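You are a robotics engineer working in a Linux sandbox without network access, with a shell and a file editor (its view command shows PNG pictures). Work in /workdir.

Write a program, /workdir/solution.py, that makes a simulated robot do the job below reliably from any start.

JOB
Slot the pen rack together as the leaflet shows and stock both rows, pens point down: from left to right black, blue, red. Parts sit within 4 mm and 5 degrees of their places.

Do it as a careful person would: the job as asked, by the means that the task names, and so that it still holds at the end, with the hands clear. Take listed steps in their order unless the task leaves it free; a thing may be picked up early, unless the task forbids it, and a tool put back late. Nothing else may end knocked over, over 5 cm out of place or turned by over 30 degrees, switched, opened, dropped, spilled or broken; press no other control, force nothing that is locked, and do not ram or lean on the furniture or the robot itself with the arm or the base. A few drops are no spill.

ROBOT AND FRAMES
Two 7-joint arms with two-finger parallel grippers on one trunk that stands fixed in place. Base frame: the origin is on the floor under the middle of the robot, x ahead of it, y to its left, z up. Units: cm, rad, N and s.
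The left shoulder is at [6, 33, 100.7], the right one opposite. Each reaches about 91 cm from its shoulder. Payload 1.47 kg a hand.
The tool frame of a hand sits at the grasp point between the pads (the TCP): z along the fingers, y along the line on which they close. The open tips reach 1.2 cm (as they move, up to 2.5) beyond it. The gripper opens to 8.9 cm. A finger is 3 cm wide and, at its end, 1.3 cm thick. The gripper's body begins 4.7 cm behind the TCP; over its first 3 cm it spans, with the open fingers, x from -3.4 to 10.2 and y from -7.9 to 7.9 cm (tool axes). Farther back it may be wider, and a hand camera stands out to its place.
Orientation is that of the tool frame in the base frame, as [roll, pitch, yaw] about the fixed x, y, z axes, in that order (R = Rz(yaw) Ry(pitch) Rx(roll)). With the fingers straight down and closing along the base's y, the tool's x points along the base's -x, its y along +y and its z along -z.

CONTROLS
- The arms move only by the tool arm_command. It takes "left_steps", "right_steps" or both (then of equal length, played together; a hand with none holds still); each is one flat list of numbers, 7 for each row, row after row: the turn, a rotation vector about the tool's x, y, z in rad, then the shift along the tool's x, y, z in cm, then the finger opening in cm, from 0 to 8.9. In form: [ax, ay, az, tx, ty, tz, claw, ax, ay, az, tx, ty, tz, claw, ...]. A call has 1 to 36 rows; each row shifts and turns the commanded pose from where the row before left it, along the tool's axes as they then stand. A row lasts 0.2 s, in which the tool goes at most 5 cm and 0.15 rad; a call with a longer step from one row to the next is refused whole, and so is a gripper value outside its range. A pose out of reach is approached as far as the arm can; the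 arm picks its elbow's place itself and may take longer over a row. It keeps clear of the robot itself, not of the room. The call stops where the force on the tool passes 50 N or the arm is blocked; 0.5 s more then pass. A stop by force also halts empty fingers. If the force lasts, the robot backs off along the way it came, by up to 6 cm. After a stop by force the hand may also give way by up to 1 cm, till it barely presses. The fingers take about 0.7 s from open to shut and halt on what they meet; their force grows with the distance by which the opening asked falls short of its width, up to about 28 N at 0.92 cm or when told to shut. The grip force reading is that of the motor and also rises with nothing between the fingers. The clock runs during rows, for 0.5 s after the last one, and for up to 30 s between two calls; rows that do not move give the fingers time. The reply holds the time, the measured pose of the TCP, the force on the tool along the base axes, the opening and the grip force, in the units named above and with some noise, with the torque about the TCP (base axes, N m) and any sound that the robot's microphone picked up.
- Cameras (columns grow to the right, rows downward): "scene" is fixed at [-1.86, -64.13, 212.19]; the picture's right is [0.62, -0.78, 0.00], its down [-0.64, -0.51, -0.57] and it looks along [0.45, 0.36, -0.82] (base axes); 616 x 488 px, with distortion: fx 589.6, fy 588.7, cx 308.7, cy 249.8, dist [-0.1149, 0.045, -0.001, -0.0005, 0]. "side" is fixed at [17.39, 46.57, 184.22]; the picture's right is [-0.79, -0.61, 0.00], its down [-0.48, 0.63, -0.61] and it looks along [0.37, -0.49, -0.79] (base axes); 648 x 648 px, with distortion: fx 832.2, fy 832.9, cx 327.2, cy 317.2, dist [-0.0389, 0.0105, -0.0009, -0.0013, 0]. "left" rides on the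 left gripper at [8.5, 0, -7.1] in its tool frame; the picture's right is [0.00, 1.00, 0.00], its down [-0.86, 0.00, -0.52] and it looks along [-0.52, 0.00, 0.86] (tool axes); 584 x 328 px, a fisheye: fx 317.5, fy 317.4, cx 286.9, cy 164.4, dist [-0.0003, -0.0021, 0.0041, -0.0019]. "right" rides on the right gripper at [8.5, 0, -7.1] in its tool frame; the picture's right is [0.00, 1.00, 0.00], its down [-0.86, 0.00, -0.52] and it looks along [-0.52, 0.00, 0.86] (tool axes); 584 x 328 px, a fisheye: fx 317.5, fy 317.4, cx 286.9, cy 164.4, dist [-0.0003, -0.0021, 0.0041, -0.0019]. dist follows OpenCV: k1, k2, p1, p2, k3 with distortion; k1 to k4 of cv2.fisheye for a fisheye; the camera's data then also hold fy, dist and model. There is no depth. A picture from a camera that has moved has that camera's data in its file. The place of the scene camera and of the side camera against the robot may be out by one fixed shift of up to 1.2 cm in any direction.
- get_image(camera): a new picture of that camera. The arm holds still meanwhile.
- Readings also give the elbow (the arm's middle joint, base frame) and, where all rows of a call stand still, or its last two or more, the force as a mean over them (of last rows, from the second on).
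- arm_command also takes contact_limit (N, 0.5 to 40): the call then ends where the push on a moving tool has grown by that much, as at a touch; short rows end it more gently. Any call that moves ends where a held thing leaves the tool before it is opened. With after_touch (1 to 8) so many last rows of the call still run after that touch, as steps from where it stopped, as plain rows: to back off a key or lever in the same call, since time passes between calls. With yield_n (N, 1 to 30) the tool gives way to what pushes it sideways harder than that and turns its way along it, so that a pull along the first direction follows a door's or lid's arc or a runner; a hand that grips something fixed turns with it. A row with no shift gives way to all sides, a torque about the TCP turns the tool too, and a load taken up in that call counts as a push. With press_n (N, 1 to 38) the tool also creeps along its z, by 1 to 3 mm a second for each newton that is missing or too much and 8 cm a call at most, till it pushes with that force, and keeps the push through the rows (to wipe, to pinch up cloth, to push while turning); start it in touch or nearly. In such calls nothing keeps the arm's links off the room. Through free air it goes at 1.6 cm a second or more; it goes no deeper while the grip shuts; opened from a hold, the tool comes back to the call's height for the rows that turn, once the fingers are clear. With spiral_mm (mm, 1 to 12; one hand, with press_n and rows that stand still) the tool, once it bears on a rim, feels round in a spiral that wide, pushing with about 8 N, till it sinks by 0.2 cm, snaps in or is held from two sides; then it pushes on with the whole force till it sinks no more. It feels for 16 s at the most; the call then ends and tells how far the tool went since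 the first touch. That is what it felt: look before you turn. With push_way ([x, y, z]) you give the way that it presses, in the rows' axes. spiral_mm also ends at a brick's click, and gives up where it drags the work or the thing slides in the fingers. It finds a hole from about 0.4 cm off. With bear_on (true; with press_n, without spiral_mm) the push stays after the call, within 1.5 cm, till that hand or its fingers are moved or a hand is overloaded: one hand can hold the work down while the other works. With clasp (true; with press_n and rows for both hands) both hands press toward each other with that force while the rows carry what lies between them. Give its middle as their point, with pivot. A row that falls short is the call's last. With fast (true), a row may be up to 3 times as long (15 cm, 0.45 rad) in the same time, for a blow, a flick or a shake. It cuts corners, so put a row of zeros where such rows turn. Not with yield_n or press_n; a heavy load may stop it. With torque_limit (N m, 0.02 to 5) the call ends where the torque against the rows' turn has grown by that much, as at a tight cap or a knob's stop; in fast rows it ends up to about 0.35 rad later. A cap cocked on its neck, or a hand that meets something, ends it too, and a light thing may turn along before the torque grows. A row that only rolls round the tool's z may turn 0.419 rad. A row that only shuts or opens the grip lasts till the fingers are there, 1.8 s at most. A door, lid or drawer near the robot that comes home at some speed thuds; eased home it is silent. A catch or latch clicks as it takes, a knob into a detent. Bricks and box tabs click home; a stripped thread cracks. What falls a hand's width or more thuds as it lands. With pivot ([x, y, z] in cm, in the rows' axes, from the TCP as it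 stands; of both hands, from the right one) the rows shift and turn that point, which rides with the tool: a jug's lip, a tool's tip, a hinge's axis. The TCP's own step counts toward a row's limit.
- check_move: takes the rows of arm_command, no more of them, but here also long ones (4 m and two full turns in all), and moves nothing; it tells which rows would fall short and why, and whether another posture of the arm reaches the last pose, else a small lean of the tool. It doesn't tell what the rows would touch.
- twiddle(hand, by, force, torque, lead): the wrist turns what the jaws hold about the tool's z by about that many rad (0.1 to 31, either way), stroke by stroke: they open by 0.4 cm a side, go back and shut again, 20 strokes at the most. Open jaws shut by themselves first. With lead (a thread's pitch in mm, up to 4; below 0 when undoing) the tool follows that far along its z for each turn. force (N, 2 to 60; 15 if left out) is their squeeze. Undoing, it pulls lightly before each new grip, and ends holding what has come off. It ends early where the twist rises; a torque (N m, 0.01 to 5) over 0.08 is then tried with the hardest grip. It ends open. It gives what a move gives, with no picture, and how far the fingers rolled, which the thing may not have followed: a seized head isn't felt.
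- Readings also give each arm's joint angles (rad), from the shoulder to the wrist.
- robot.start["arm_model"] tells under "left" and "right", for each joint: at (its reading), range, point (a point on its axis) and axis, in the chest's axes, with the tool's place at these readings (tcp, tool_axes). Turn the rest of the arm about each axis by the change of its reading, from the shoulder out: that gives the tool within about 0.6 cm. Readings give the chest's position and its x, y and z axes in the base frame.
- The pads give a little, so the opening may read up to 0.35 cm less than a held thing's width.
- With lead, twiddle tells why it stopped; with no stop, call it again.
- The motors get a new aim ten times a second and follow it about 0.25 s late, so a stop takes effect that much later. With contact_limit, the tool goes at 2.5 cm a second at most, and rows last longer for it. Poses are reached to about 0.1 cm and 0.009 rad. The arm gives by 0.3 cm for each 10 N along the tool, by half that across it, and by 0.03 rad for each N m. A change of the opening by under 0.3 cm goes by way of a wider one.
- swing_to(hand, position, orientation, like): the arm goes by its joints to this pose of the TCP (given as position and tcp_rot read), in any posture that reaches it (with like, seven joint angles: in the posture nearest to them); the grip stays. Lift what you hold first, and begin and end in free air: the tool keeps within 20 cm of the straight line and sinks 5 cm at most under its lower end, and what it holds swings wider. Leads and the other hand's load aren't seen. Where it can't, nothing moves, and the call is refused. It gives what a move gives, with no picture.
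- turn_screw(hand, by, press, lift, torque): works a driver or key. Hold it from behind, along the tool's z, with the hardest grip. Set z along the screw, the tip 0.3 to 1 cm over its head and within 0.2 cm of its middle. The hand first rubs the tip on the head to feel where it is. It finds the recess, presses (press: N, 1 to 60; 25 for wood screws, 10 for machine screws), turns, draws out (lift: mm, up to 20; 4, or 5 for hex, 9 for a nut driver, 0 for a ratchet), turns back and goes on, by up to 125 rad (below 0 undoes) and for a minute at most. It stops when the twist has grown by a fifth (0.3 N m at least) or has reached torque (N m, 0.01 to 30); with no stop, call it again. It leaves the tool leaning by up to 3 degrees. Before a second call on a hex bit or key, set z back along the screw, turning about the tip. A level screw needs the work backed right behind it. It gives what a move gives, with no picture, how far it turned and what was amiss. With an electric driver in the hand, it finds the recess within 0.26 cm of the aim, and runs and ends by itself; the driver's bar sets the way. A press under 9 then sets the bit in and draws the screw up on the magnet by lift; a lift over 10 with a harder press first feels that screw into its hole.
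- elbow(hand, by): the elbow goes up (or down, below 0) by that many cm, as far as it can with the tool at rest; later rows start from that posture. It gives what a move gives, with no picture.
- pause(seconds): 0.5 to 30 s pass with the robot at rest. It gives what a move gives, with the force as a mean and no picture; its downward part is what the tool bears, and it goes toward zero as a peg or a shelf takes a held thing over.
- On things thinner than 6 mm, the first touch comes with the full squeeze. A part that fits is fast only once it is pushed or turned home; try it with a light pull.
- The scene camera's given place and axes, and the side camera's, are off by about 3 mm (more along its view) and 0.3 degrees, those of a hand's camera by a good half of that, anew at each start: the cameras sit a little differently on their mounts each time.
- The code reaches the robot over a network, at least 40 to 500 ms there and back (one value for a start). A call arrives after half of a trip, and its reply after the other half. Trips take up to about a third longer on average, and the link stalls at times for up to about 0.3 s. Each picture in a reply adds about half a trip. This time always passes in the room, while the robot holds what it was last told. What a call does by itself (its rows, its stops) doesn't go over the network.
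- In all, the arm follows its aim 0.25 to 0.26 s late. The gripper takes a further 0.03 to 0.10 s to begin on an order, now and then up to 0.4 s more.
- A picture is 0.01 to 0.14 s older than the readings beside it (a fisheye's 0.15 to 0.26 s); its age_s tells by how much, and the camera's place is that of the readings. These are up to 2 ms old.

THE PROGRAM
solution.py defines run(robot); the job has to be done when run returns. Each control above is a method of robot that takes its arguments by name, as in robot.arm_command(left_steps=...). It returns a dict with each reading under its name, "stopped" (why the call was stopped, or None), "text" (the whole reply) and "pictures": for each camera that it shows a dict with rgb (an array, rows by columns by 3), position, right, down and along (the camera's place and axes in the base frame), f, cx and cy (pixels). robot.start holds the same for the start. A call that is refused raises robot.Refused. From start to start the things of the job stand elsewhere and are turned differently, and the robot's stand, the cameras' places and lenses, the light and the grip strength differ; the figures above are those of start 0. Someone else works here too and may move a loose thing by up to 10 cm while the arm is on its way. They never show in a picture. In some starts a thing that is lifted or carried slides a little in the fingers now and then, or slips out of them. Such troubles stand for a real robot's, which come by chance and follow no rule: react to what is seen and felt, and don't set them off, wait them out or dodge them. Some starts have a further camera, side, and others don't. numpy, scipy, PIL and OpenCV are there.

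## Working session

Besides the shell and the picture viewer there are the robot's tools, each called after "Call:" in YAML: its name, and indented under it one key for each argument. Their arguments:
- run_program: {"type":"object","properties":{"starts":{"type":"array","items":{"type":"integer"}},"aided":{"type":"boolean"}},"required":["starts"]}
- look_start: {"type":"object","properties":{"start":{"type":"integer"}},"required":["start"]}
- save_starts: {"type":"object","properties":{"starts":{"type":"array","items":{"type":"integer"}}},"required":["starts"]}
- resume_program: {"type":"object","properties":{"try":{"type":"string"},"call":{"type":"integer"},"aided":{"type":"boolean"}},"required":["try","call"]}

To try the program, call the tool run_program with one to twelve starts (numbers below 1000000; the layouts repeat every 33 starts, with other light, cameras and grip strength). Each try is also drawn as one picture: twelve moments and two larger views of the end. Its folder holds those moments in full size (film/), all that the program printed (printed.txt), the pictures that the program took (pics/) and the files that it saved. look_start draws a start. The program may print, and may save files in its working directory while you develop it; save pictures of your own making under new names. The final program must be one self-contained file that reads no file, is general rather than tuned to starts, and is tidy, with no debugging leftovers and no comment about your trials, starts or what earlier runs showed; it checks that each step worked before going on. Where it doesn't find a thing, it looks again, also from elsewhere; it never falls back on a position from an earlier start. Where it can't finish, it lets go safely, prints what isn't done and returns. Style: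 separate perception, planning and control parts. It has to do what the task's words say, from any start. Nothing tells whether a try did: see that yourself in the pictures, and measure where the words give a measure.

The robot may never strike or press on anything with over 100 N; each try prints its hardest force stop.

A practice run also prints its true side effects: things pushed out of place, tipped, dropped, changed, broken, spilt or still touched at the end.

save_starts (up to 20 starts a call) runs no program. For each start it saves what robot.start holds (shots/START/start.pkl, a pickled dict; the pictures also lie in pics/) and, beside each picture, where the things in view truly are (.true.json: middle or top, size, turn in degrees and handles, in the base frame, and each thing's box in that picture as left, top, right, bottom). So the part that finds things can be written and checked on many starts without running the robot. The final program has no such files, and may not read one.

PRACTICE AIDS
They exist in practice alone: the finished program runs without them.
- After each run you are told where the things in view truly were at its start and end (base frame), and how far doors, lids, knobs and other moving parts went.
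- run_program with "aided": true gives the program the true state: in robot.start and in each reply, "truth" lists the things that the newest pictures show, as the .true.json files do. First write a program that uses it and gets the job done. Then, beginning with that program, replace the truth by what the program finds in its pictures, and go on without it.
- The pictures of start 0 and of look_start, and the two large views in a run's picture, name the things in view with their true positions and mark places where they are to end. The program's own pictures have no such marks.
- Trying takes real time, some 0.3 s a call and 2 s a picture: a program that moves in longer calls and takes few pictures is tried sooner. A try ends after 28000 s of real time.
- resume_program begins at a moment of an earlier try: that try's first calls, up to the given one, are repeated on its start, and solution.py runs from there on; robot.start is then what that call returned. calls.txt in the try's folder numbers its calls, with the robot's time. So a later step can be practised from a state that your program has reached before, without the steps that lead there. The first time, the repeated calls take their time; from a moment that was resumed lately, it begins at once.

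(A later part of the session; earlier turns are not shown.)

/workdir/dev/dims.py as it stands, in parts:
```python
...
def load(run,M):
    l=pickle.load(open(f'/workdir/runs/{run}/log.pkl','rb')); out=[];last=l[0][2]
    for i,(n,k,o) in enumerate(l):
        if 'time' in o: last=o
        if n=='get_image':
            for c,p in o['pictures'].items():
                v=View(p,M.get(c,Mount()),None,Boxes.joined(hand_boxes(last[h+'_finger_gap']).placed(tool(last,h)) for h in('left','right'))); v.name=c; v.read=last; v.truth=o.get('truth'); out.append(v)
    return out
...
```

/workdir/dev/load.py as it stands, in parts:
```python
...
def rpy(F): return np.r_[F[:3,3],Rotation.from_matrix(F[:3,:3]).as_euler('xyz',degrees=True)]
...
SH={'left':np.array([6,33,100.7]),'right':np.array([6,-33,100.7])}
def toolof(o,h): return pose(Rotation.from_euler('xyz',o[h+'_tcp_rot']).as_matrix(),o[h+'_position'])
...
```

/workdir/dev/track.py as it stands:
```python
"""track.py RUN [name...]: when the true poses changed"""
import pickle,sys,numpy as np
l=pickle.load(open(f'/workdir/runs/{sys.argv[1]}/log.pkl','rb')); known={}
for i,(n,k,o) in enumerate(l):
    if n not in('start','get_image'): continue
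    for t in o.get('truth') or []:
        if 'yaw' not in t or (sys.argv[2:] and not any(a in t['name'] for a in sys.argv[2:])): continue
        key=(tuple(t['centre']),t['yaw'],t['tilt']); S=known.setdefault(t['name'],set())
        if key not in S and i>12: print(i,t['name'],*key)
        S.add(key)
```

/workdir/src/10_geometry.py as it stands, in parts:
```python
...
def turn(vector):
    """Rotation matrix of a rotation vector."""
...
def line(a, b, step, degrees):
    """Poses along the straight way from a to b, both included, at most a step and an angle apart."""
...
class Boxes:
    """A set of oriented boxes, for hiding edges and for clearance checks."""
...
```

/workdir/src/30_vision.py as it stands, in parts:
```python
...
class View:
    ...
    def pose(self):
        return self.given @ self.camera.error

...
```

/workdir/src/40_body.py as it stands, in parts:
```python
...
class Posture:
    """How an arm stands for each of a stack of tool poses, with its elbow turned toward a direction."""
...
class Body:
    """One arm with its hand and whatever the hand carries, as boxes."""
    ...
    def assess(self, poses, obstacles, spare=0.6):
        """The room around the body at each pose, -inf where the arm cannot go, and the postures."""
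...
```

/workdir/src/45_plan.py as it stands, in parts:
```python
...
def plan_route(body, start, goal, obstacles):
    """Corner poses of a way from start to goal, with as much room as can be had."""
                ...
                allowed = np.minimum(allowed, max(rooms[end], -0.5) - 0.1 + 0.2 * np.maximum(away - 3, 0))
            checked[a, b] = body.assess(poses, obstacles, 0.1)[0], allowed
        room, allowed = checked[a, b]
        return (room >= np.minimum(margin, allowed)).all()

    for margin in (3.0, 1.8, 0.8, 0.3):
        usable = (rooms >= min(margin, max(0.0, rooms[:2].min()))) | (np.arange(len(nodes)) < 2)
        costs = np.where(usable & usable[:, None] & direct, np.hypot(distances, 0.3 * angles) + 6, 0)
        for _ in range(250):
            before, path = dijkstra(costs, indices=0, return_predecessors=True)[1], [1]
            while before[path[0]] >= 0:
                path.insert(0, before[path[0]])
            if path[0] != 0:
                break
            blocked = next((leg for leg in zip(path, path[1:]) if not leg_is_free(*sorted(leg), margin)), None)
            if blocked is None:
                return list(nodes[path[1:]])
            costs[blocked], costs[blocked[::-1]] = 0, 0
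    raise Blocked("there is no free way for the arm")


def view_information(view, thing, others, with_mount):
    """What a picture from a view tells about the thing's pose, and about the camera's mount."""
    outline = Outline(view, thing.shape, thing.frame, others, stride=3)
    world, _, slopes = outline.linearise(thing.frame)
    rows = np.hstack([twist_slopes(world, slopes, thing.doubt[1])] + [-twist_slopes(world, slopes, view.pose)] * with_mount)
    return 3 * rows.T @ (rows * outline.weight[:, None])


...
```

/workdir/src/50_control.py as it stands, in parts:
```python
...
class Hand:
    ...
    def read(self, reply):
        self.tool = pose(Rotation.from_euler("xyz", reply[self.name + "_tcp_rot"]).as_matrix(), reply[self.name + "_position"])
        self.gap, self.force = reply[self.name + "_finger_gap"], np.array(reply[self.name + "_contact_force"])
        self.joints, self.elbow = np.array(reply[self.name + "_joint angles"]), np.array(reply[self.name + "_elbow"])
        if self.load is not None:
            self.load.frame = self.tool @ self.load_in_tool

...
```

```bash
cd /workdir && cat > dev/short.py <<'EOF'
exec(open('/workdir/dev/load.py').read())
run,c=sys.argv[1],int(sys.argv[2]); h=sys.argv[3] if len(sys.argv)>3 else 'left'
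l=pickle.load(open(f'/workdir/runs/{run}/log.pkl','rb'))
last=None
for i,(n,k,o) in enumerate(l[:c+1]):
    if i>=c-4:
        if n in('arm_command','check_move') and h+'_steps' in k:
            T=toolof(last,h); R=np.reshape(k[h+'_steps'],(-1,7)); P=[T]
            for r in R: P.append(P[-1]@pose(turn(r[:3]),r[3:6]))
            P=np.array(P); po=Posture(SH[h],P)
            print(i,n,len(R),'from',rpy(T),'q',np.array(last[h+'_joint angles']),'el',last[h+'_elbow'])
            for j in sorted(set(list(range(0,len(P),4))+[len(P)-1])): print('    ',rpy(P[j]),'spare %.1f tw %.2f flex %.2f roll %.2f'%(po.spare[j],po.twist[j],po.flex[j],po.roll[j]))
            if 'time' in o: print('  got',rpy(toolof(o,h)),'q',np.array(o[h+'_joint angles']),'el',o[h+'_elbow'],'t',o['time']-last['time'])
            print('  ',' | '.join(x for x in o['text'].split('\n') if not x.startswith(('left_','right_','time','chest')))[:500])
        else: print(i,n)
    if 'time' in o: last=o
print([ (j['at'],j['range']) for j in l[0][2]['arm_model'][h]['joints']] if 'joints' in l[0][2]['arm_model'][h] else l[0][2]['arm_model'][h])
EOF
python3 dev/short.py 020_start3 523; python3 dev/short.py 020_start15 365 | tail -32;  python3 dev/short.py 020_start8 426 | tail -25
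```

```text
519 check_move 2 from [  52.78   -1.01   94.28 -148.97  -45.61  -40.11] q [ 0.27  0.15  0.51  2.18 -1.53  0.65  1.52] el [13.87, 28.07, 128.76]
     [  52.78   -1.01   94.28 -148.97  -45.61  -40.11] spare 23.9 tw 1.49 flex 0.58 roll 1.52
     [ 53.47   4.67  92.29 147.39  29.77 121.09] spare 26.9 tw 1.35 flex 0.29 roll -2.33
   every row is in reach
520 arm_command 32 from [  52.78   -1.01   94.28 -148.97  -45.61  -40.11] q [ 0.27  0.15  0.51  2.18 -1.53  0.65  1.52] el [13.87, 28.07, 128.76]
     [  52.78   -1.01   94.28 -148.97  -45.61  -40.11] spare 23.9 tw 1.49 flex 0.58 roll 1.52
     [  52.78   -1.02   95.37 -152.35  -28.78  -61.87] spare 24.6 tw 0.89 flex 0.31 roll 0.43
     [  52.79   -1.03   96.45 -161.54  -14.03  -82.32] spare 20.8 tw 0.11 flex 0.58 roll -0.68
     [  52.82   -0.73   96.75 -166.59   -4.45  -99.54] spare 16.9 tw 0.05 flex 0.83 roll -1.06
     [  52.97    0.47   95.75 -166.03   10.57 -125.45] spare 17.7 tw 0.26 flex 0.81 roll -1.39
     [  53.11    1.67   94.76 -172.63   24.24 -153.37] spare 20.0 tw 0.50 flex 0.73 roll -1.69
     [ 53.26   2.87  93.77 173.33  32.89 173.93] spare 23.0 tw 0.77 flex 0.58 roll -1.96
     [ 53.4    4.07  92.78 155.38  33.06 138.17] spare 25.8 tw 1.12 flex 0.39 roll -2.20
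     [ 53.47   4.67  92.29 147.39  29.77 121.09] spare 26.9 tw 1.35 flex 0.29 roll -2.33
  got [ 53.48   4.67  92.28 147.36  29.91 120.89] q [-0.11  0.1   0.66  2.28 -1.38  0.34 -2.25] el [13.46, 30.59, 129.48] t 10.700000000000045
   left joints allow a turn about the tool's z of: [0.698, -5.236]
521 get_image
522 check_move 2 from [ 53.48   4.67  92.28 147.36  29.91 120.89] q [-0.11  0.1   0.66  2.28 -1.38  0.34 -2.25] el [13.46, 30.59, 129.48]
     [ 53.48   4.67  92.28 147.36  29.91 120.89] spare 26.9 tw 1.37 flex 0.28 roll -2.33
     [  41.34   42.78  111.3  -179.62    0.05   -0.8 ] spare 19.2 tw 0.01 flex 1.52 roll -0.28
   every row is in reach
523 arm_command 35 from [ 53.48   4.67  92.28 147.36  29.91 120.89] q [-0.11  0.1   0.66  2.28 -1.38  0.34 -2.25] el [13.46, 30.59, 129.48]
     [ 53.48   4.67  92.28 147.36  29.91 120.89] spare 26.9 tw 1.37 flex 0.28 roll -2.33
     [ 51.4    5.97  93.75 166.66  31.2  154.54] spare 27.3 tw 0.78 flex 0.44 roll -2.29
     [  49.31    7.27   95.23 -176.83   23.3  -174.07] spare 26.8 tw 0.38 flex 0.60 roll -2.18
     [  47.23    8.57   96.7  -167.41    9.3  -147.63] spare 26.5 tw 0.07 flex 0.73 roll -2.00
     [  46.15   12.46   98.57 -166.39    3.32 -126.8 ] spare 27.4 tw 0.02 flex 0.82 roll -1.73
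     [  45.01   19.6   101.56 -168.22   -0.13  -97.27] spare 27.6 tw 0.05 flex 0.99 roll -1.32
     [  43.88   26.73  104.56 -171.52   -2.24  -67.61] spare 26.4 tw 0.05 flex 1.16 roll -0.97
     [  42.75   33.86  107.55 -175.43   -2.43  -37.87] spare 23.8 tw 0.04 flex 1.33 roll -0.65
     [  41.62   40.99  110.55 -178.92   -0.66   -8.19] spare 20.2 tw 0.01 flex 1.48 roll -0.35
     [  41.34   42.78  111.3  -179.62    0.05   -0.8 ] spare 19.2 tw 0.01 flex 1.52 roll -0.28
  got [  41.24   42.77  111.47 -179.62    0.11   -0.8 ] q [-0.84 -0.42  0.44  1.98  0.17  1.54 -0.45] el [2.83, 26.17, 129.31] t 8.899999999999977
   left joints allow a turn about the tool's z of: [2.793, -4.538]
{'at': [-0.64752, 0.13439, -0.05777, 1.77046, 0.0082, 1.23709, 2.43421], 'range': [[-3.05433, 3.05433], [-2.02458, 2.05949], [-3.05433, 3.05433], [-0.05236, 3.15905], [-3.05433, 3.05433], [-1.65806, 3.10669], [-3.05433, 3.05433]], 'point': [[6.0, 33.0, 0.0], [6.0, 33.0, 0.0], [9.13, 35.37, 29.04], [13.09, 38.74, 28.33], [39.66, 61.37, 24.44], [39.66, 61.37, 24.44], [45.43, 66.31, 14.74]], 'axis': [[0.0, 0.0, -1.0], [-0.6032, 0.7976, 0.0], [-0.1068, -0.0808, -0.991], [-0.6478, 0.7618, 0.0077], [-0.7182, -0.614, 0.3275], [-0.6498, 0.7601, 0.0], [0.0001, 0.0, 1.0]], 'slides': [False, False, False, False, False, False, False], 'tcp': [45.43, 66.31, -0.24], 'tool_axes': [[-1.0, 0.0, 0.0001], [0.0, 1.0, 0.0], [-0.0001, 0.0, -1.0]]}
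361 arm_command 17 from [ 41.58  42.42 111.34 179.39   0.11   0.  ] q [-0.53 -0.36  0.21  1.97  0.08  1.53 -0.34] el [1.73, 29.09, 129.98]
     [ 41.58  42.42 111.34 179.39   0.11   0.  ] spare 18.9 tw -0.01 flex 1.53 roll -0.27
     [ 46.28  27.06 106.17 179.98  -8.38 -24.38] spare 23.5 tw -0.05 flex 1.20 roll -0.32
     [  50.98   11.69  100.99 -175.83  -15.86  -49.6 ] spare 23.1 tw -0.07 flex 0.84 roll -0.47
     [  55.68   -3.67   95.82 -168.51  -20.79  -76.25] spare 17.5 tw -0.14 flex 0.59 roll -0.77
     [  59.21  -15.19   91.94 -161.76  -22.08  -96.96] spare 10.3 tw -0.24 flex 0.54 roll -1.09
     [  59.21  -15.19   91.94 -161.76  -22.08  -96.96] spare 10.3 tw -0.24 flex 0.54 roll -1.09
  got [  58.75  -15.04   91.74 -161.8   -21.77  -97.23] q [ 0.23  0.67  0.61  1.56 -0.4   0.56 -0.7 ] el [26.34, 25.16, 121.07] t 4.400000000000091
   left joints allow a turn about the tool's z of: [2.618, -4.363]
362 get_image
363 arm_command 1 from [  58.75  -15.04   91.74 -161.8   -21.77  -97.23] q [ 0.23  0.67  0.61  1.56 -0.4   0.56 -0.7 ] el [26.34, 25.16, 121.07]
     [  58.75  -15.04   91.74 -161.8   -21.77  -97.23] spare 10.7 tw -0.23 flex 0.53 roll -1.09
     [  58.75  -15.04   91.74 -161.8   -21.77  -97.23] spare 10.7 tw -0.23 flex 0.53 roll -1.09
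  got [  58.76  -15.     91.73 -161.69  -21.77  -97.12] q [ 0.23  0.67  0.61  1.56 -0.41  0.56 -0.69] el [26.34, 25.16, 121.07] t 1.5
   left joints allow a turn about the tool's z of: [2.618, -4.363]
364 check_move 1 from [  58.76  -15.     91.73 -161.69  -21.77  -97.12] q [ 0.23  0.67  0.61  1.56 -0.41  0.56 -0.69] el [26.34, 25.16, 121.07]
     [  58.76  -15.     91.73 -161.69  -21.77  -97.12] spare 10.7 tw -0.23 flex 0.53 roll -1.09
     [  60.13  -17.72   94.54 -179.92  -15.19  -48.21] spare 2.5 tw -0.03 flex 1.08 roll -0.10
   every row is in reach
365 arm_command 9 from [  58.76  -15.     91.73 -161.69  -21.77  -97.12] q [ 0.23  0.67  0.61  1.56 -0.41  0.56 -0.69] el [26.34, 25.16, 121.07]
     [  58.76  -15.     91.73 -161.69  -21.77  -97.12] spare 10.7 tw -0.23 flex 0.53 roll -1.09
     [  59.54  -16.55   93.33 -172.98  -19.82  -68.63] spare 6.4 tw -0.06 flex 0.80 roll -0.47
     [  60.13  -17.72   94.54 -179.92  -15.19  -48.21] spare 2.5 tw -0.03 flex 1.08 roll -0.10
     [  60.13  -17.72   94.54 -179.92  -15.19  -48.21] spare 2.5 tw -0.03 flex 1.08 roll -0.10
  got [ 60.34 -17.83  94.62 179.91 -15.18 -48.3 ] q [ 0.56  0.88  0.38  0.92 -0.29  1.11  0.02] el [26.87, 17.73, 115.71] t 2.5
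   left joints allow a turn about the tool's z of: [3.142, -3.316]
{'at': [-0.93393, -0.26704, 0.13945, 1.98671, 0.037, 1.41948, 2.33665], 'range': [[-3.05433, 3.05433], [-2.02458, 2.05949], [-3.05433, 3.05433], [-0.05236, 3.15905], [-3.05433, 3.05433], [-1.65806, 3.10669], [-3.05433, 3.05433]], 'point': [[6.0, 33.0, 0.0], [6.0, 33.0, 0.0], [1.4, 26.79, 28.26], [4.97, 30.38, 29.63], [29.45, 55.43, 32.13], [29.45, 55.43, 32.13], [34.72, 60.91, 22.43]], 'axis': [[0.0, 0.0, -1.0], [-0.804, 0.5947, 0.0], [0.1569, 0.2121, -0.9646], [-0.7165, 0.6966, 0.0367], [-0.6852, -0.7126, 0.1506], [-0.7208, 0.6931, 0.0001], [0.0, -0.0001, 1.0]], 'slides': [False, False, False, False, False, False, False], 'tcp': [34.72, 60.91, 7.45], 'tool_axes': [[-1.0, 0.0, 0.0], [0.0, 1.0, 0.0001], [0.0, 0.0001, -1.0]]}
422 check_move
423 arm_command
424 get_image
425 check_move 1 from [ 68.03  31.22 108.29 179.51 -48.3  -24.92] q [-0.13  0.03  0.1   1.98  0.82  0.48 -1.08] el [12.28, 33.23, 130.04]
     [ 68.03  31.22 108.29 179.51 -48.3  -24.92] spare 19.2 tw -0.83 flex 0.48 roll -1.08
     [ 40.83  42.11 110.29 179.58  -0.13  -0.29] spare 20.4 tw -0.01 flex 1.50 roll -0.27
   every row is in reach
426 arm_command 10 from [ 68.03  31.22 108.29 179.51 -48.3  -24.92] q [-0.13  0.03  0.1   1.98  0.82  0.48 -1.08] el [12.28, 33.23, 130.04]
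     [ 68.03  31.22 108.29 179.51 -48.3  -24.92] spare 19.2 tw -0.83 flex 0.48 roll -1.08
     [ 54.43  36.66 109.29 176.65 -24.19 -11.43] spare 21.8 tw -0.24 flex 0.95 roll -0.47
     [ 40.83  42.11 110.29 179.58  -0.13  -0.29] spare 20.4 tw -0.01 flex 1.50 roll -0.27
     [ 40.83  42.11 110.29 179.58  -0.13  -0.29] spare 20.4 tw -0.01 flex 1.50 roll -0.27
  got [ 40.77  42.09 110.1  179.56  -0.17   0.  ] q [-0.33 -0.4   0.06  2.05  0.03  1.49 -0.28] el [0.17, 30.53, 129.74] t 23.200000000000045
   left joints allow a turn about the tool's z of: [2.967, -4.538]
{'at': [-0.92799, -0.26756, 0.14102, 1.99247, 0.03752, 1.41424, 2.3438], 'range': [[-3.05433, 3.05433], [-2.02458, 2.05949], [-3.05433, 3.05433], [-0.05236, 3.15905], [-3.05433, 3.05433], [-1.65806, 3.10669], [-3.05433, 3.05433]], 'point': [[6.0, 33.0, 0.0], [6.0, 33.0, 0.0], [1.36, 26.8, 28.26], [4.95, 30.37, 29.63], [29.63, 55.25, 31.94], [29.63, 55.25, 31.94], [34.94, 60.69, 22.24]], 'axis': [[0.0, 0.0, -1.0], [-0.8004, 0.5994, 0.0], [0.1584, 0.2116, -0.9644], [-0.7112, 0.702, 0.0372], [-0.6898, -0.7071, 0.1559], [-0.7158, 0.6983, 0.0], [0.0, -0.0001, 1.0]], 'slides': [False, False, False, False, False, False, False], 'tcp': [34.94, 60.69, 7.26], 'tool_axes': [[-1.0, 0.0, 0.0], [0.0, 1.0, 0.0001], [0.0, 0.0001, -1.0]]}
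```

```bash
cd /workdir && cat dev/r1.py dev/r2.py dev/p1.py; grep -v " ok " /tmp/dry_all.txt | cut -c1-300; grep TROUBLE /tmp/dry_all.txt | cut -c1-400
```

```text
_m=__name__; __name__='x'
exec(open('/workdir/dev/dry.py').read())
pr=plan_route; CASES=[]
def plan_route(body,start,goal,obs):
    try: return pr(body,start,goal,obs)
    except Blocked:
        CASES.append((body.shoulder,body.hand.frames,body.hand.halves,start,goal,obs.frames,obs.halves)); raise
for n in map(int,sys.argv[1:]):
    CASES.clear(); print(dry(n)); 
    if CASES: pickle.dump(CASES[-1],open(f'/tmp/case{n}.pkl','wb'))
exec(open('/workdir/dev/load.py').read())
for n in sys.argv[1:]:
    sh,hf,hh,a,b,of,oh=pickle.load(open(f'/tmp/case{n}.pkl','rb'))
    body=Body(sh,1); body.hand=Boxes(hf,hh); obs=Boxes(of,oh)
    r,P=body.assess(np.array([a,b]),obs,0.1)
    print(n,rpy(a),rpy(b),'room',r,'roll',P.roll,'spare',P.spare,'tw',P.twist,'flex',P.flex,'ang',gap_between(a,b),abs(a[:3,:3]@a[:3,:3].T-np.eye(3)).max())
    for e in (a,b):
        r,P=body.assess(np.array([moved(e,u*Z) for u in (1,2,3,5,7,12,18)]),obs,0.1); print('   up',r,P.spare)
"""Offline: ratings of all transfers in all layouts."""
exec(open('/workdir/dev/load.py').read())
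B=pickle.load(open('/workdir/v/bases.pkl','rb'))
class H:
    def __init__(s,n): s.name=n; s.shoulder=SH[n]; s.side=1 if n=='left' else -1
def scene_of(n):
    L,T=layout(n); S=Scene()
    b=L['base'][0] if L['base'] else shift(61+5*round((B[n][0][0,3]-61)/5),2+5*round((B[n][0][1,3]-2)/5),74)
    S.stands[BASE]=S.add(BASE,b)
    hd=L['header']; ho=S.stands[HOLDER]=S.add(HOLDER,hd@shift(-4.85,0,-.6))
    S.add(HEADER,ho.frame@HOLDER_SLOTS[2]@spin(Y,3),ho,HOLDER_SLOTS[2])
    for s,a in zip(HOLDER_SLOTS,(90,-90)): S.add(SIDE,ho.frame@s@spin(Z,a),ho,s@spin(Z,a))
    P=np.array([p[:3,3] for p in L['pens']]); c=P.mean(0)
    if L['block']: bl=L['block'][0]
    else: bl=min((shift(c[0],c[1],74)@spin(Z,a) for a in range(-89,90)),key=lambda F:sum(np.linalg.norm(np.array([(F@h)[:3,3] for h in BLOCK_HOLES])-p,axis=1).min() for p in P))
    bk=S.stands[PEN_BLOCK]=S.add(PEN_BLOCK,bl)
    for h,c in zip(BLOCK_HOLES,'red black blue blue red black'.split()): S.add(PEN,bl@h,bk,h).colour=c
    for p in L['plates']: S.add(PLATE,p)
    S.add(LEAFLET,B[n][1])
    return S
def one(n):
    J=Job.__new__(Job); J.hands=H('left'),H('right'); S=J.scene=scene_of(n); t=time.process_time(); out=f'{n:2d} '
    for seat in [SEATS[1],SEATS[0]]+SEATS[2:]:
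        parts=[p for p in S.loose(seat.shape) if p.colour==seat.colour]; home=S.base.frame@seat.frame
        tr=J.best_transfer(parts,[home],seat.clear+1.2); g=rpy(tr.grasp.tool); r=''
        if tr.rating>-9:
            body=Body(tr.hand.shoulder,tr.grasp.width,tr.part.shape.boxes.placed(inverse(tr.grasp.tool)))
            try: r=len(plan_route(body,moved(tr.tool,tr.rise*Z),moved(tr.goal@tr.grasp.tool,(seat.clear+1.2)*Z),Boxes.joined([FURNITURE,S.boxes(tr.part)])))
            except Trouble: r='X'
        out+=f' {tr.hand.name[0]}{tr.rating:4.1f}/{r}'+(f'({g[0]:.0f},{g[2]:.0f})' if seat.shape is SIDE else '')+(' |' if seat.name[:5] in('right','back ','heade') else '')
        tr.part.frame,tr.part.seat,tr.part.carrier=tr.goal,seat,S.base
    return out+f' cpu {time.process_time()-t:.0f}'
if __name__=='__main__':
    import multiprocessing as mp
    with mp.get_context('fork').Pool(2) as P:
        for s in P.imap(one,[int(a) for a in sys.argv[1:]] or range(33)): print(s,flush=True)
 9 Blocked('there is no free way for the arm') park travel plan_route sim 618 cpu 48 pics 135 calls 241 si:l1.4 si:l0.5 ho:l1.3 ho:l1.3 he:l1.7 pe:r1.4 pe:r1.1 pe:r1.0 pe:r1.5 pe:r1.3 pe:l1.3 TROUBLE park travel plan_route
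20 Blocked('there is no free way for the arm') park travel plan_route sim 597 cpu 48 pics 135 calls 239 si:l1.3 si:l0.5 ho:l1.3 ho:l1.0 he:l1.6 pe:r1.4 pe:r1.2 pe:r1.2 pe:r1.6 pe:r1.2 pe:r1.3 TROUBLE park travel plan_route
22 Blocked('there is no free way for the arm') park travel plan_route sim 677 cpu 63 pics 147 calls 274 ho:l1.0 [64. 51. 80.] ho:l1.2 [ 85.  41. -20.] si:l0.9 si:l0.5 ho:l1.1 ho:l1.1 he:l1.2 pe:l1.4 pe:l1.1 pe:l1.2 pe:r1.6 pe:r1.3 pe:r1.3
31 Blocked('there is no free way for the arm') park travel plan_route sim 615 cpu 52 pics 135 calls 242 si:l1.3 si:l0.5 ho:r1.3 ho:l0.8 he:l1.2 pe:r1.6 pe:r1.1 pe:l1.1 pe:r1.5 pe:r1.3 pe:r1.2 TROUBLE park travel plan_route
Trouble: there is no free way for the arm. Looking again.
Trouble: there is no free way for the arm. Looking again.
Trouble: there is no free way for the arm. Looking again.
Trouble: there is no free way for the arm. Looking again.
 9 Blocked('there is no free way for the arm') park travel plan_route sim 618 cpu 48 pics 135 calls 241 si:l1.4 si:l0.5 ho:l1.3 ho:l1.3 he:l1.7 pe:r1.4 pe:r1.1 pe:r1.0 pe:r1.5 pe:r1.3 pe:l1.3 TROUBLE park travel plan_route
20 Blocked('there is no free way for the arm') park travel plan_route sim 597 cpu 48 pics 135 calls 239 si:l1.3 si:l0.5 ho:l1.3 ho:l1.0 he:l1.6 pe:r1.4 pe:r1.2 pe:r1.2 pe:r1.6 pe:r1.2 pe:r1.3 TROUBLE park travel plan_route
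21 ok sim 97 cpu 13 pics 16 calls 38 ho:r0.6 [ 65. -36.  60.] si:l0.9 TROUBLE fill travel plan_route
31 Blocked('there is no free way for the arm') park travel plan_route sim 615 cpu 52 pics 135 calls 242 si:l1.3 si:l0.5 ho:r1.3 ho:l0.8 he:l1.2 pe:r1.6 pe:r1.1 pe:l1.1 pe:r1.5 pe:r1.3 pe:r1.2 TROUBLE park travel plan_route
```

```bash
cd /workdir && export OMP_NUM_THREADS=1; (python3 dev/r1.py 9 21 > /tmp/a1.txt &) ; python3 dev/r1.py 20 22 > /tmp/a2.txt; sleep 5; cat /tmp/a1.txt /tmp/a2.txt | cut -c1-250; python3 dev/r2.py 9 20 21 22
```

```text
 9 ok sim 649 cpu 49 pics 137 calls 246 si:l1.4 si:l0.5 ho:l1.3 ho:l1.3 he:l1.7 pe:r1.4 pe:r1.1 pe:r1.0 pe:r1.5 pe:r1.3 pe:l1.3
Trouble: there is no free way for the arm. Looking again.
21 ok sim 93 cpu 12 pics 16 calls 38 ho:r0.6 [ 65. -36.  60.] si:l0.9 TROUBLE fill travel plan_route plan_route
20 ok sim 638 cpu 51 pics 137 calls 244 si:l1.3 si:l0.5 ho:l1.3 ho:l1.0 he:l1.6 pe:r1.4 pe:r1.2 pe:r1.2 pe:r1.6 pe:r1.2 pe:r1.3
22 ok sim 688 cpu 61 pics 147 calls 274 ho:l1.0 [64. 52. 80.] ho:l1.2 [ 84.  42. -20.] si:l0.9 si:l0.5 ho:l1.1 ho:l1.1 he:l1.2 pe:l1.4 pe:l1.1 pe:l1.2 pe:r1.6 pe:r1.3 pe:r1.3
9 [ 66.71 -15.5   92.98 180.   -25.    88.  ] [ 62.1   15.6   97.48 180.   -25.     0.  ] room [ 1.6  -2.34] roll [ 1.62 -0.93] spare [9.57 3.02] tw [ 0.49 -0.35] flex [1.09 1.06] ang [31.76 88.  ] 2.220446049250313e-16
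   up [2.6 2.9 2.9 2.9 2.9 4.  4. ] [9.32 9.06 8.77 8.16 7.48 5.54 2.77]
   up [-2.37 -2.39 -2.41 -1.56 -0.73  -inf  -inf] [ 2.75  2.46  2.16  1.51  0.81 -1.18 -4.01]
20 [ 53.91  10.58  93.42 123.45  15.49  99.63] [  57.55   -2.77   93.19  144.45   28.78 -153.81] room [2.06 4.  ] roll [-0.15 -2.14] spare [17.27 18.67] tw [-1.47  1.05] flex [0.74 0.79] ang [ 13.84 100.57] 1.1102230246251565e-16
   up [2.59 3.31 4.   4.   4.   4.   4.  ] [17.24 17.19 17.12 16.93 16.68 15.72 14.  ]
   up [4. 4. 4. 4. 4. 4. 4.] [18.54 18.39 18.21 17.81 17.32 15.77 13.32]
21 [ 64.36  27.68  87.4  180.   -15.    53.  ] [ 68.2   -9.61  86.5  180.   -15.     0.  ] room [2.1  0.56] roll [1.29 0.71] spare [15.8   1.59] tw [0.32 0.18] flex [0.81 1.07] ang [37.5 53. ] 1.1102230246251565e-16
   up [2.48 3.24 4.   4.   4.   4.   4.  ] [15.6  15.39 15.15 14.62 14.01 12.19  9.49]
   up [0.56 0.56 0.8  2.8  4.   -inf -inf] [ 1.46  1.31  1.14  0.77  0.33 -1.01 -3.08]Traceback (most recent call last):
  File "/workdir/dev/r2.py", line 3, in <module>
    sh,hf,hh,a,b,of,oh=pickle.load(open(f'/tmp/case{n}.pkl','rb'))
                                   ~~~~^^^^^^^^^^^^^^^^^^^^^^^^^^
FileNotFoundError: [Errno 2] No such file or directory: '/tmp/case22.pkl'
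```

```bash
cd /workdir && cat dev/drop.py; sed -n 52,100p runs/020_start14/notes.txt | cut -c1-230; python3 dev/track.py 020_start14 | head -30
```

```text
"""drop.py RUN...: details of lost loads"""
exec(open('/workdir/dev/load.py').read())
for r in sys.argv[1:]:
    l=pickle.load(open(f'/workdir/runs/{r}/log.pkl','rb')); ngrip=0
    for i,(n,k,o) in enumerate(l):
        if n=='arm_command':
            h='left' if 'left_steps' in k else 'right'; R=np.reshape(k[h+'_steps'],(-1,7))
            if len(R)==1 and R[0,6]==0 and o[h+'_finger_gap']>.3: ngrip+=1; g=i
            if 'left the tool' in str(o.get('stopped')):
                print(r,'grip no',ngrip)
                for j in range(g,i+1):
                    n2,k2,o2=l[j]
                    if n2=='arm_command' and h+'_steps' in k2: print('  ',j,len(k2[h+'_steps'])//7,o2['time'],rpy(toolof(o2,h)),o2[h+'_finger_gap'],o2[h+'_finger_force'],(o2['stopped'] or '')[:20],[x for x in o2['text'].split('\n') if 'sound' in x or 'heard' in x])
                    if n2=='arm_command' and h+'_steps' in k2 and j<i: T=toolof(o2,h)
                for q,row in enumerate(R[:int(o['stopped'].split()[3])+1]): T=T@pose(turn(row[:3]),row[3:6]); print('      row',q+1,rpy(T))
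                print('   next',[(j,[x for x in l[j][2].get('text','').split('\n') if 'sound' in x or 'heard' in x]) for j in range(i+1,i+3)])
[56 100s] later [80.95  6.59 75.44 -0.07 -0.02 -7.72] 1.33
[56 100s] later [74.82  7.42 75.45 -0.06 -0.04 -7.72] 0.59
[56 100s] pick side panel left 1.1 [  0.4   0.    9.3 180.    0.    0. ] 0.5
[58 106s] r travel 1 [ 41.05 -41.7  110.9  179.91   0.     0.  ] q [-0.43 -0.39  0.14  2.01  0.05  1.51 -0.3 ]
[60 108s] l travel 1 [  54.23   22.29   93.2  -160.08   -9.91   -0.52] q [-0.19  0.12  0.58  2.06 -0.53  1.02  0.7 ]
[61 108s] measure panel holder [58.86 22.35 73.99 -0.01  0.    0.28] d [-0.01  0.06 -0.   -0.01 -0.01  0.  ] 298 402 0.73
[61 108s] measure side panel [54.31 22.39 74.53  0.18  0.08 90.45] d [-0.04  0.12 -0.16  0.12  0.06  0.27] 115 146 0.76
[64 114s] l travel 2 [  54.53   22.94   88.77 -179.79    0.11   90.47] q [-0.27  0.2   0.5   2.06 -0.12  0.91  1.87]
[65 114s] measure panel holder [58.87 22.34 73.99 -0.02  0.    0.21] d [ 0.02 -0.    0.   -0.01  0.   -0.07] 409 742 0.55
[65 114s] measure side panel [54.37 22.33 74.62  0.03  0.04 90.18] d [-0.06 -0.05  0.09 -0.15 -0.05 -0.19] 209 252 0.81
[66 116s] trim [ 0.18  0.1  -0.02] [-0.08  0.17  0.29]
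[67 119s] l arm_c {'contact_limit': 3.0} [54.19 22.73 83.73] F [ 0.6 -0.3  0.4] gap 2.33 
[67 119s] at [-0.   -0.19  0.19 -0.12  0.04  0.17]
[68 120s] gripped 0.46 [0.1 0.2 0. ] [ 0.04 -0.13  0.15 -0.12  0.04  0.17]
[70 122s] measure side panel [54.36 22.26 78.28 -0.2   0.46 89.68] d [-0.02 -0.03  0.07 -0.1   0.42 -0.33] 76 89 0.81
[72 128s] l travel 2 [  61.23    8.8    86.39 -179.39   -0.63    0.4 ] q [-0.06  0.63  0.61  1.59 -0.41  1.05  0.68]
[75 133s] r travel 1 [  57.78   -3.44   87.7  -179.16   42.8  -103.48] q [-0.14  0.4   0.58  2.05  0.95  0.47  1.36]
[76 133s] measure base [60.93  1.95 74.   -0.09  0.05  0.04] d [-0.02 -0.01 -0.02 -0.09  0.08 -0.  ] 454 528 0.85
[76 133s] measure side panel [61.36  8.83 77.84  0.33 -0.87 -1.01] d [ 0.51 -0.04  0.5  -0.18 -0.7  -1.08] 52 209 0.24
[76 133s] TROUBLE the side panel is not where it was
[77 136s] l arm_c {'contact_limit': 8.0} [61.16  8.51 89.66] F [ 0.3  0.2 -1.5] gap 0.52 
[79 140s] l travel 2 [  62.04   19.37  112.12 -179.91  -24.98    0.11] q [-0.35  0.01  0.63  1.74 -0.15  0.98  0.34]
[82 142s] l travel 1 [  68.14   31.62  111.3  -179.62  -48.19  -25.38] q [-0.44  0.01  0.4   1.94  0.73  0.53 -0.99]
[85 147s] r travel 2 [  64.06  -20.07  108.73 -179.79  -24.98   -0.11] q [-0.14  0.08  0.41  1.76 -0.18  0.89  0.35]
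[88 149s] r travel 1 [  68.32  -30.36  109.48 -179.91  -47.9    24.81] q [-0.3   0.03  0.29  1.96  0.74  0.48 -0.99]
[89 149s] stand base (array([60.96,  1.91, 74.11, -0.1 ,  0.02,  0.06]), array([224, 286, 224, 253]), array([241, 302, 263, 276]), np.float64(0.91))
[89 149s] stand panel holder (array([61.79, 22.17, 74.  , -0.03,  0.39, 10.26]), array([57, 53,  1, 18, 38,  1, 99, 31, 41, 74, 46, 24]), array([105,  83,  41,  43,  60,  47, 112,  41,  82,  87,  53,  59]), np.float64(0.59))
[89 149s] stand pen block (array([ 67.57, -19.81,  74.12,   0.17,   0.03,  34.92]), array([56,  0, 40, 52, 58, 53, 66, 58, 15, 51, 62, 44, 62, 68, 74, 12,  7,  5, 14,  8, 10, 18,  3, 18, 12, 36, 45, 14]), array([75,  0, 78, 68, 80
[89 149s] plate [74.82  7.4  75.54 -0.1  -0.04 -7.82] [206 189 193 146] [207 190 203 155] 0.97
[89 149s] plate [80.93  6.56 75.5  -0.1  -0.05 -7.86] [156 140 188 191] [160 144 192 203] 0.96
[89 149s] plate [ 83.5  -50.3   75.45  -0.     0.     1.  ] [ 9 10 35 30] [ 16  40 145 105] 0.27
[89 149s] plate [45.39 -4.97 74.25 -0.    0.   -3.88] [23 30 19 11] [ 74 127 104  24] 0.25
[89 149s] plate [ 84.01 -53.45  74.25  -0.     0.     0.47] [ 0  0 12 50] [  0  40 145 108] 0.21
[89 149s] plate [ 87.54 -51.09  74.25  -0.    -0.    14.91] [ 4  6 36 20] [ 13  40 192 141] 0.17
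[89 149s] plate [ 83.59 -57.11  75.45  -0.01   0.     0.14] [ 0  0  3 43] [  0  40 145 124] 0.15
[89 149s] plate [ 88.09 -54.98  75.45   0.    -0.     8.02] [ 0  0 32  8] [  0  39 145 145] 0.12
[91 169s] r travel 1 [  41.07  -41.98  110.95 -179.91   -0.11   -0.11] q [-0.55 -0.39  0.23  2.01  0.09  1.52 -0.34]
[93 173s] TROUBLE the left arm fell short of its goal
[94 175s] l arm_c {'contact_limit': 8.0} [61.31  8.63 88.28] F [ 0.6 -0.8 -0.6] gap 0.49 
[96 178s] l arm_c {} [ 61.74  15.85 105.35] F [-1.4  1.1  2.4] gap 0.0 heard: thud | stopped in row 10 (left hand): the held thing left the tool; the commanded pose is now the measured one
[96 178s] TROUBLE the side panel has left the left hand
[98 184s] l arm_c {'contact_limit': 8.0} [ 61.71  15.61 112.05] F [0.  0.1 0.2] gap 0.38 heard: thud
[100 186s] TROUBLE the left arm fell short of its goal
[102 188s] l travel 1 [  40.6    42.39  111.12 -179.91    0.      0.29] q [-0.33 -0.39  0.05  2.01  0.02  1.52 -0.28]
[102 188s] cpu 49
33 arm sleeve pack (33.0, 70.0, 98.1) -6.0 0
70 side panel (54.3, 22.3, 84.4) 0.0 0
73 side panel (60.4, 10.2, 82.4) -88.0 44
73 side panel (62.4, 22.4, 80.8) -170.0 7
73 header panel (66.9, 23.2, 80.8) -80.0 7
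73 panel holder (61.8, 22.3, 75.0) -80.0 0
76 side panel (60.4, 10.3, 82.4) -88.0 44
80 side panel (63.2, 19.5, 107.5) -89.0 2
80 pen rack base (60.9, 2.0, 76.7) -90.0 0
83 side panel (70.7, 30.4, 107.3) -115.0 22
```

```bash
cd /workdir && cp -r src /tmp/src_bak_4 && cat > /tmp/t1.py <<'EOF'
exec(open('/workdir/dev/load.py').read())
src=open('/workdir/src/45_plan.py').read().replace('range(250)','range(3000)').replace("            if blocked is None:\n","            if blocked is None:\n                print(margin,_)\n")
exec(src[:src.index('def view_information')])
for n in sys.argv[1:]:
    sh,hf,hh,a,b,of,oh=pickle.load(open(f'/tmp/case{n}.pkl','rb'))
    body=Body(sh,1); body.hand=Boxes(hf,hh); obs=Boxes(of,oh); t=time.time()
    try:
        for p in plan_route(body,a,b,obs): print(rpy(p))
    except Blocked as e: print(e)
    print(time.time()-t)
    t=time.time()
    for _ in range(20): body.assess(line(a,b,1,4),obs,.1)
    print('edge',(time.time()-t)/20)
EOF
OMP_NUM_THREADS=1 python3 /tmp/t1.py 20 21
```

```text
3.0 705
[  47.99    5.19   97.   -167.62   -8.54  -13.63]
[  57.55   -2.77   93.19  144.45   28.78 -153.81]
2.0725295543670654
edge 0.0022618412971496583
3.0 489
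[ 64.36  27.68  99.4  180.   -15.    53.  ]
[ 66.28   9.04 100.   180.   -15.    53.  ]
[ 68.2   -9.61  89.5  180.   -15.     0.  ]
[ 68.2   -9.61  86.5  180.   -15.     0.  ]
2.2352755069732666
edge 0.00510321855545044
```

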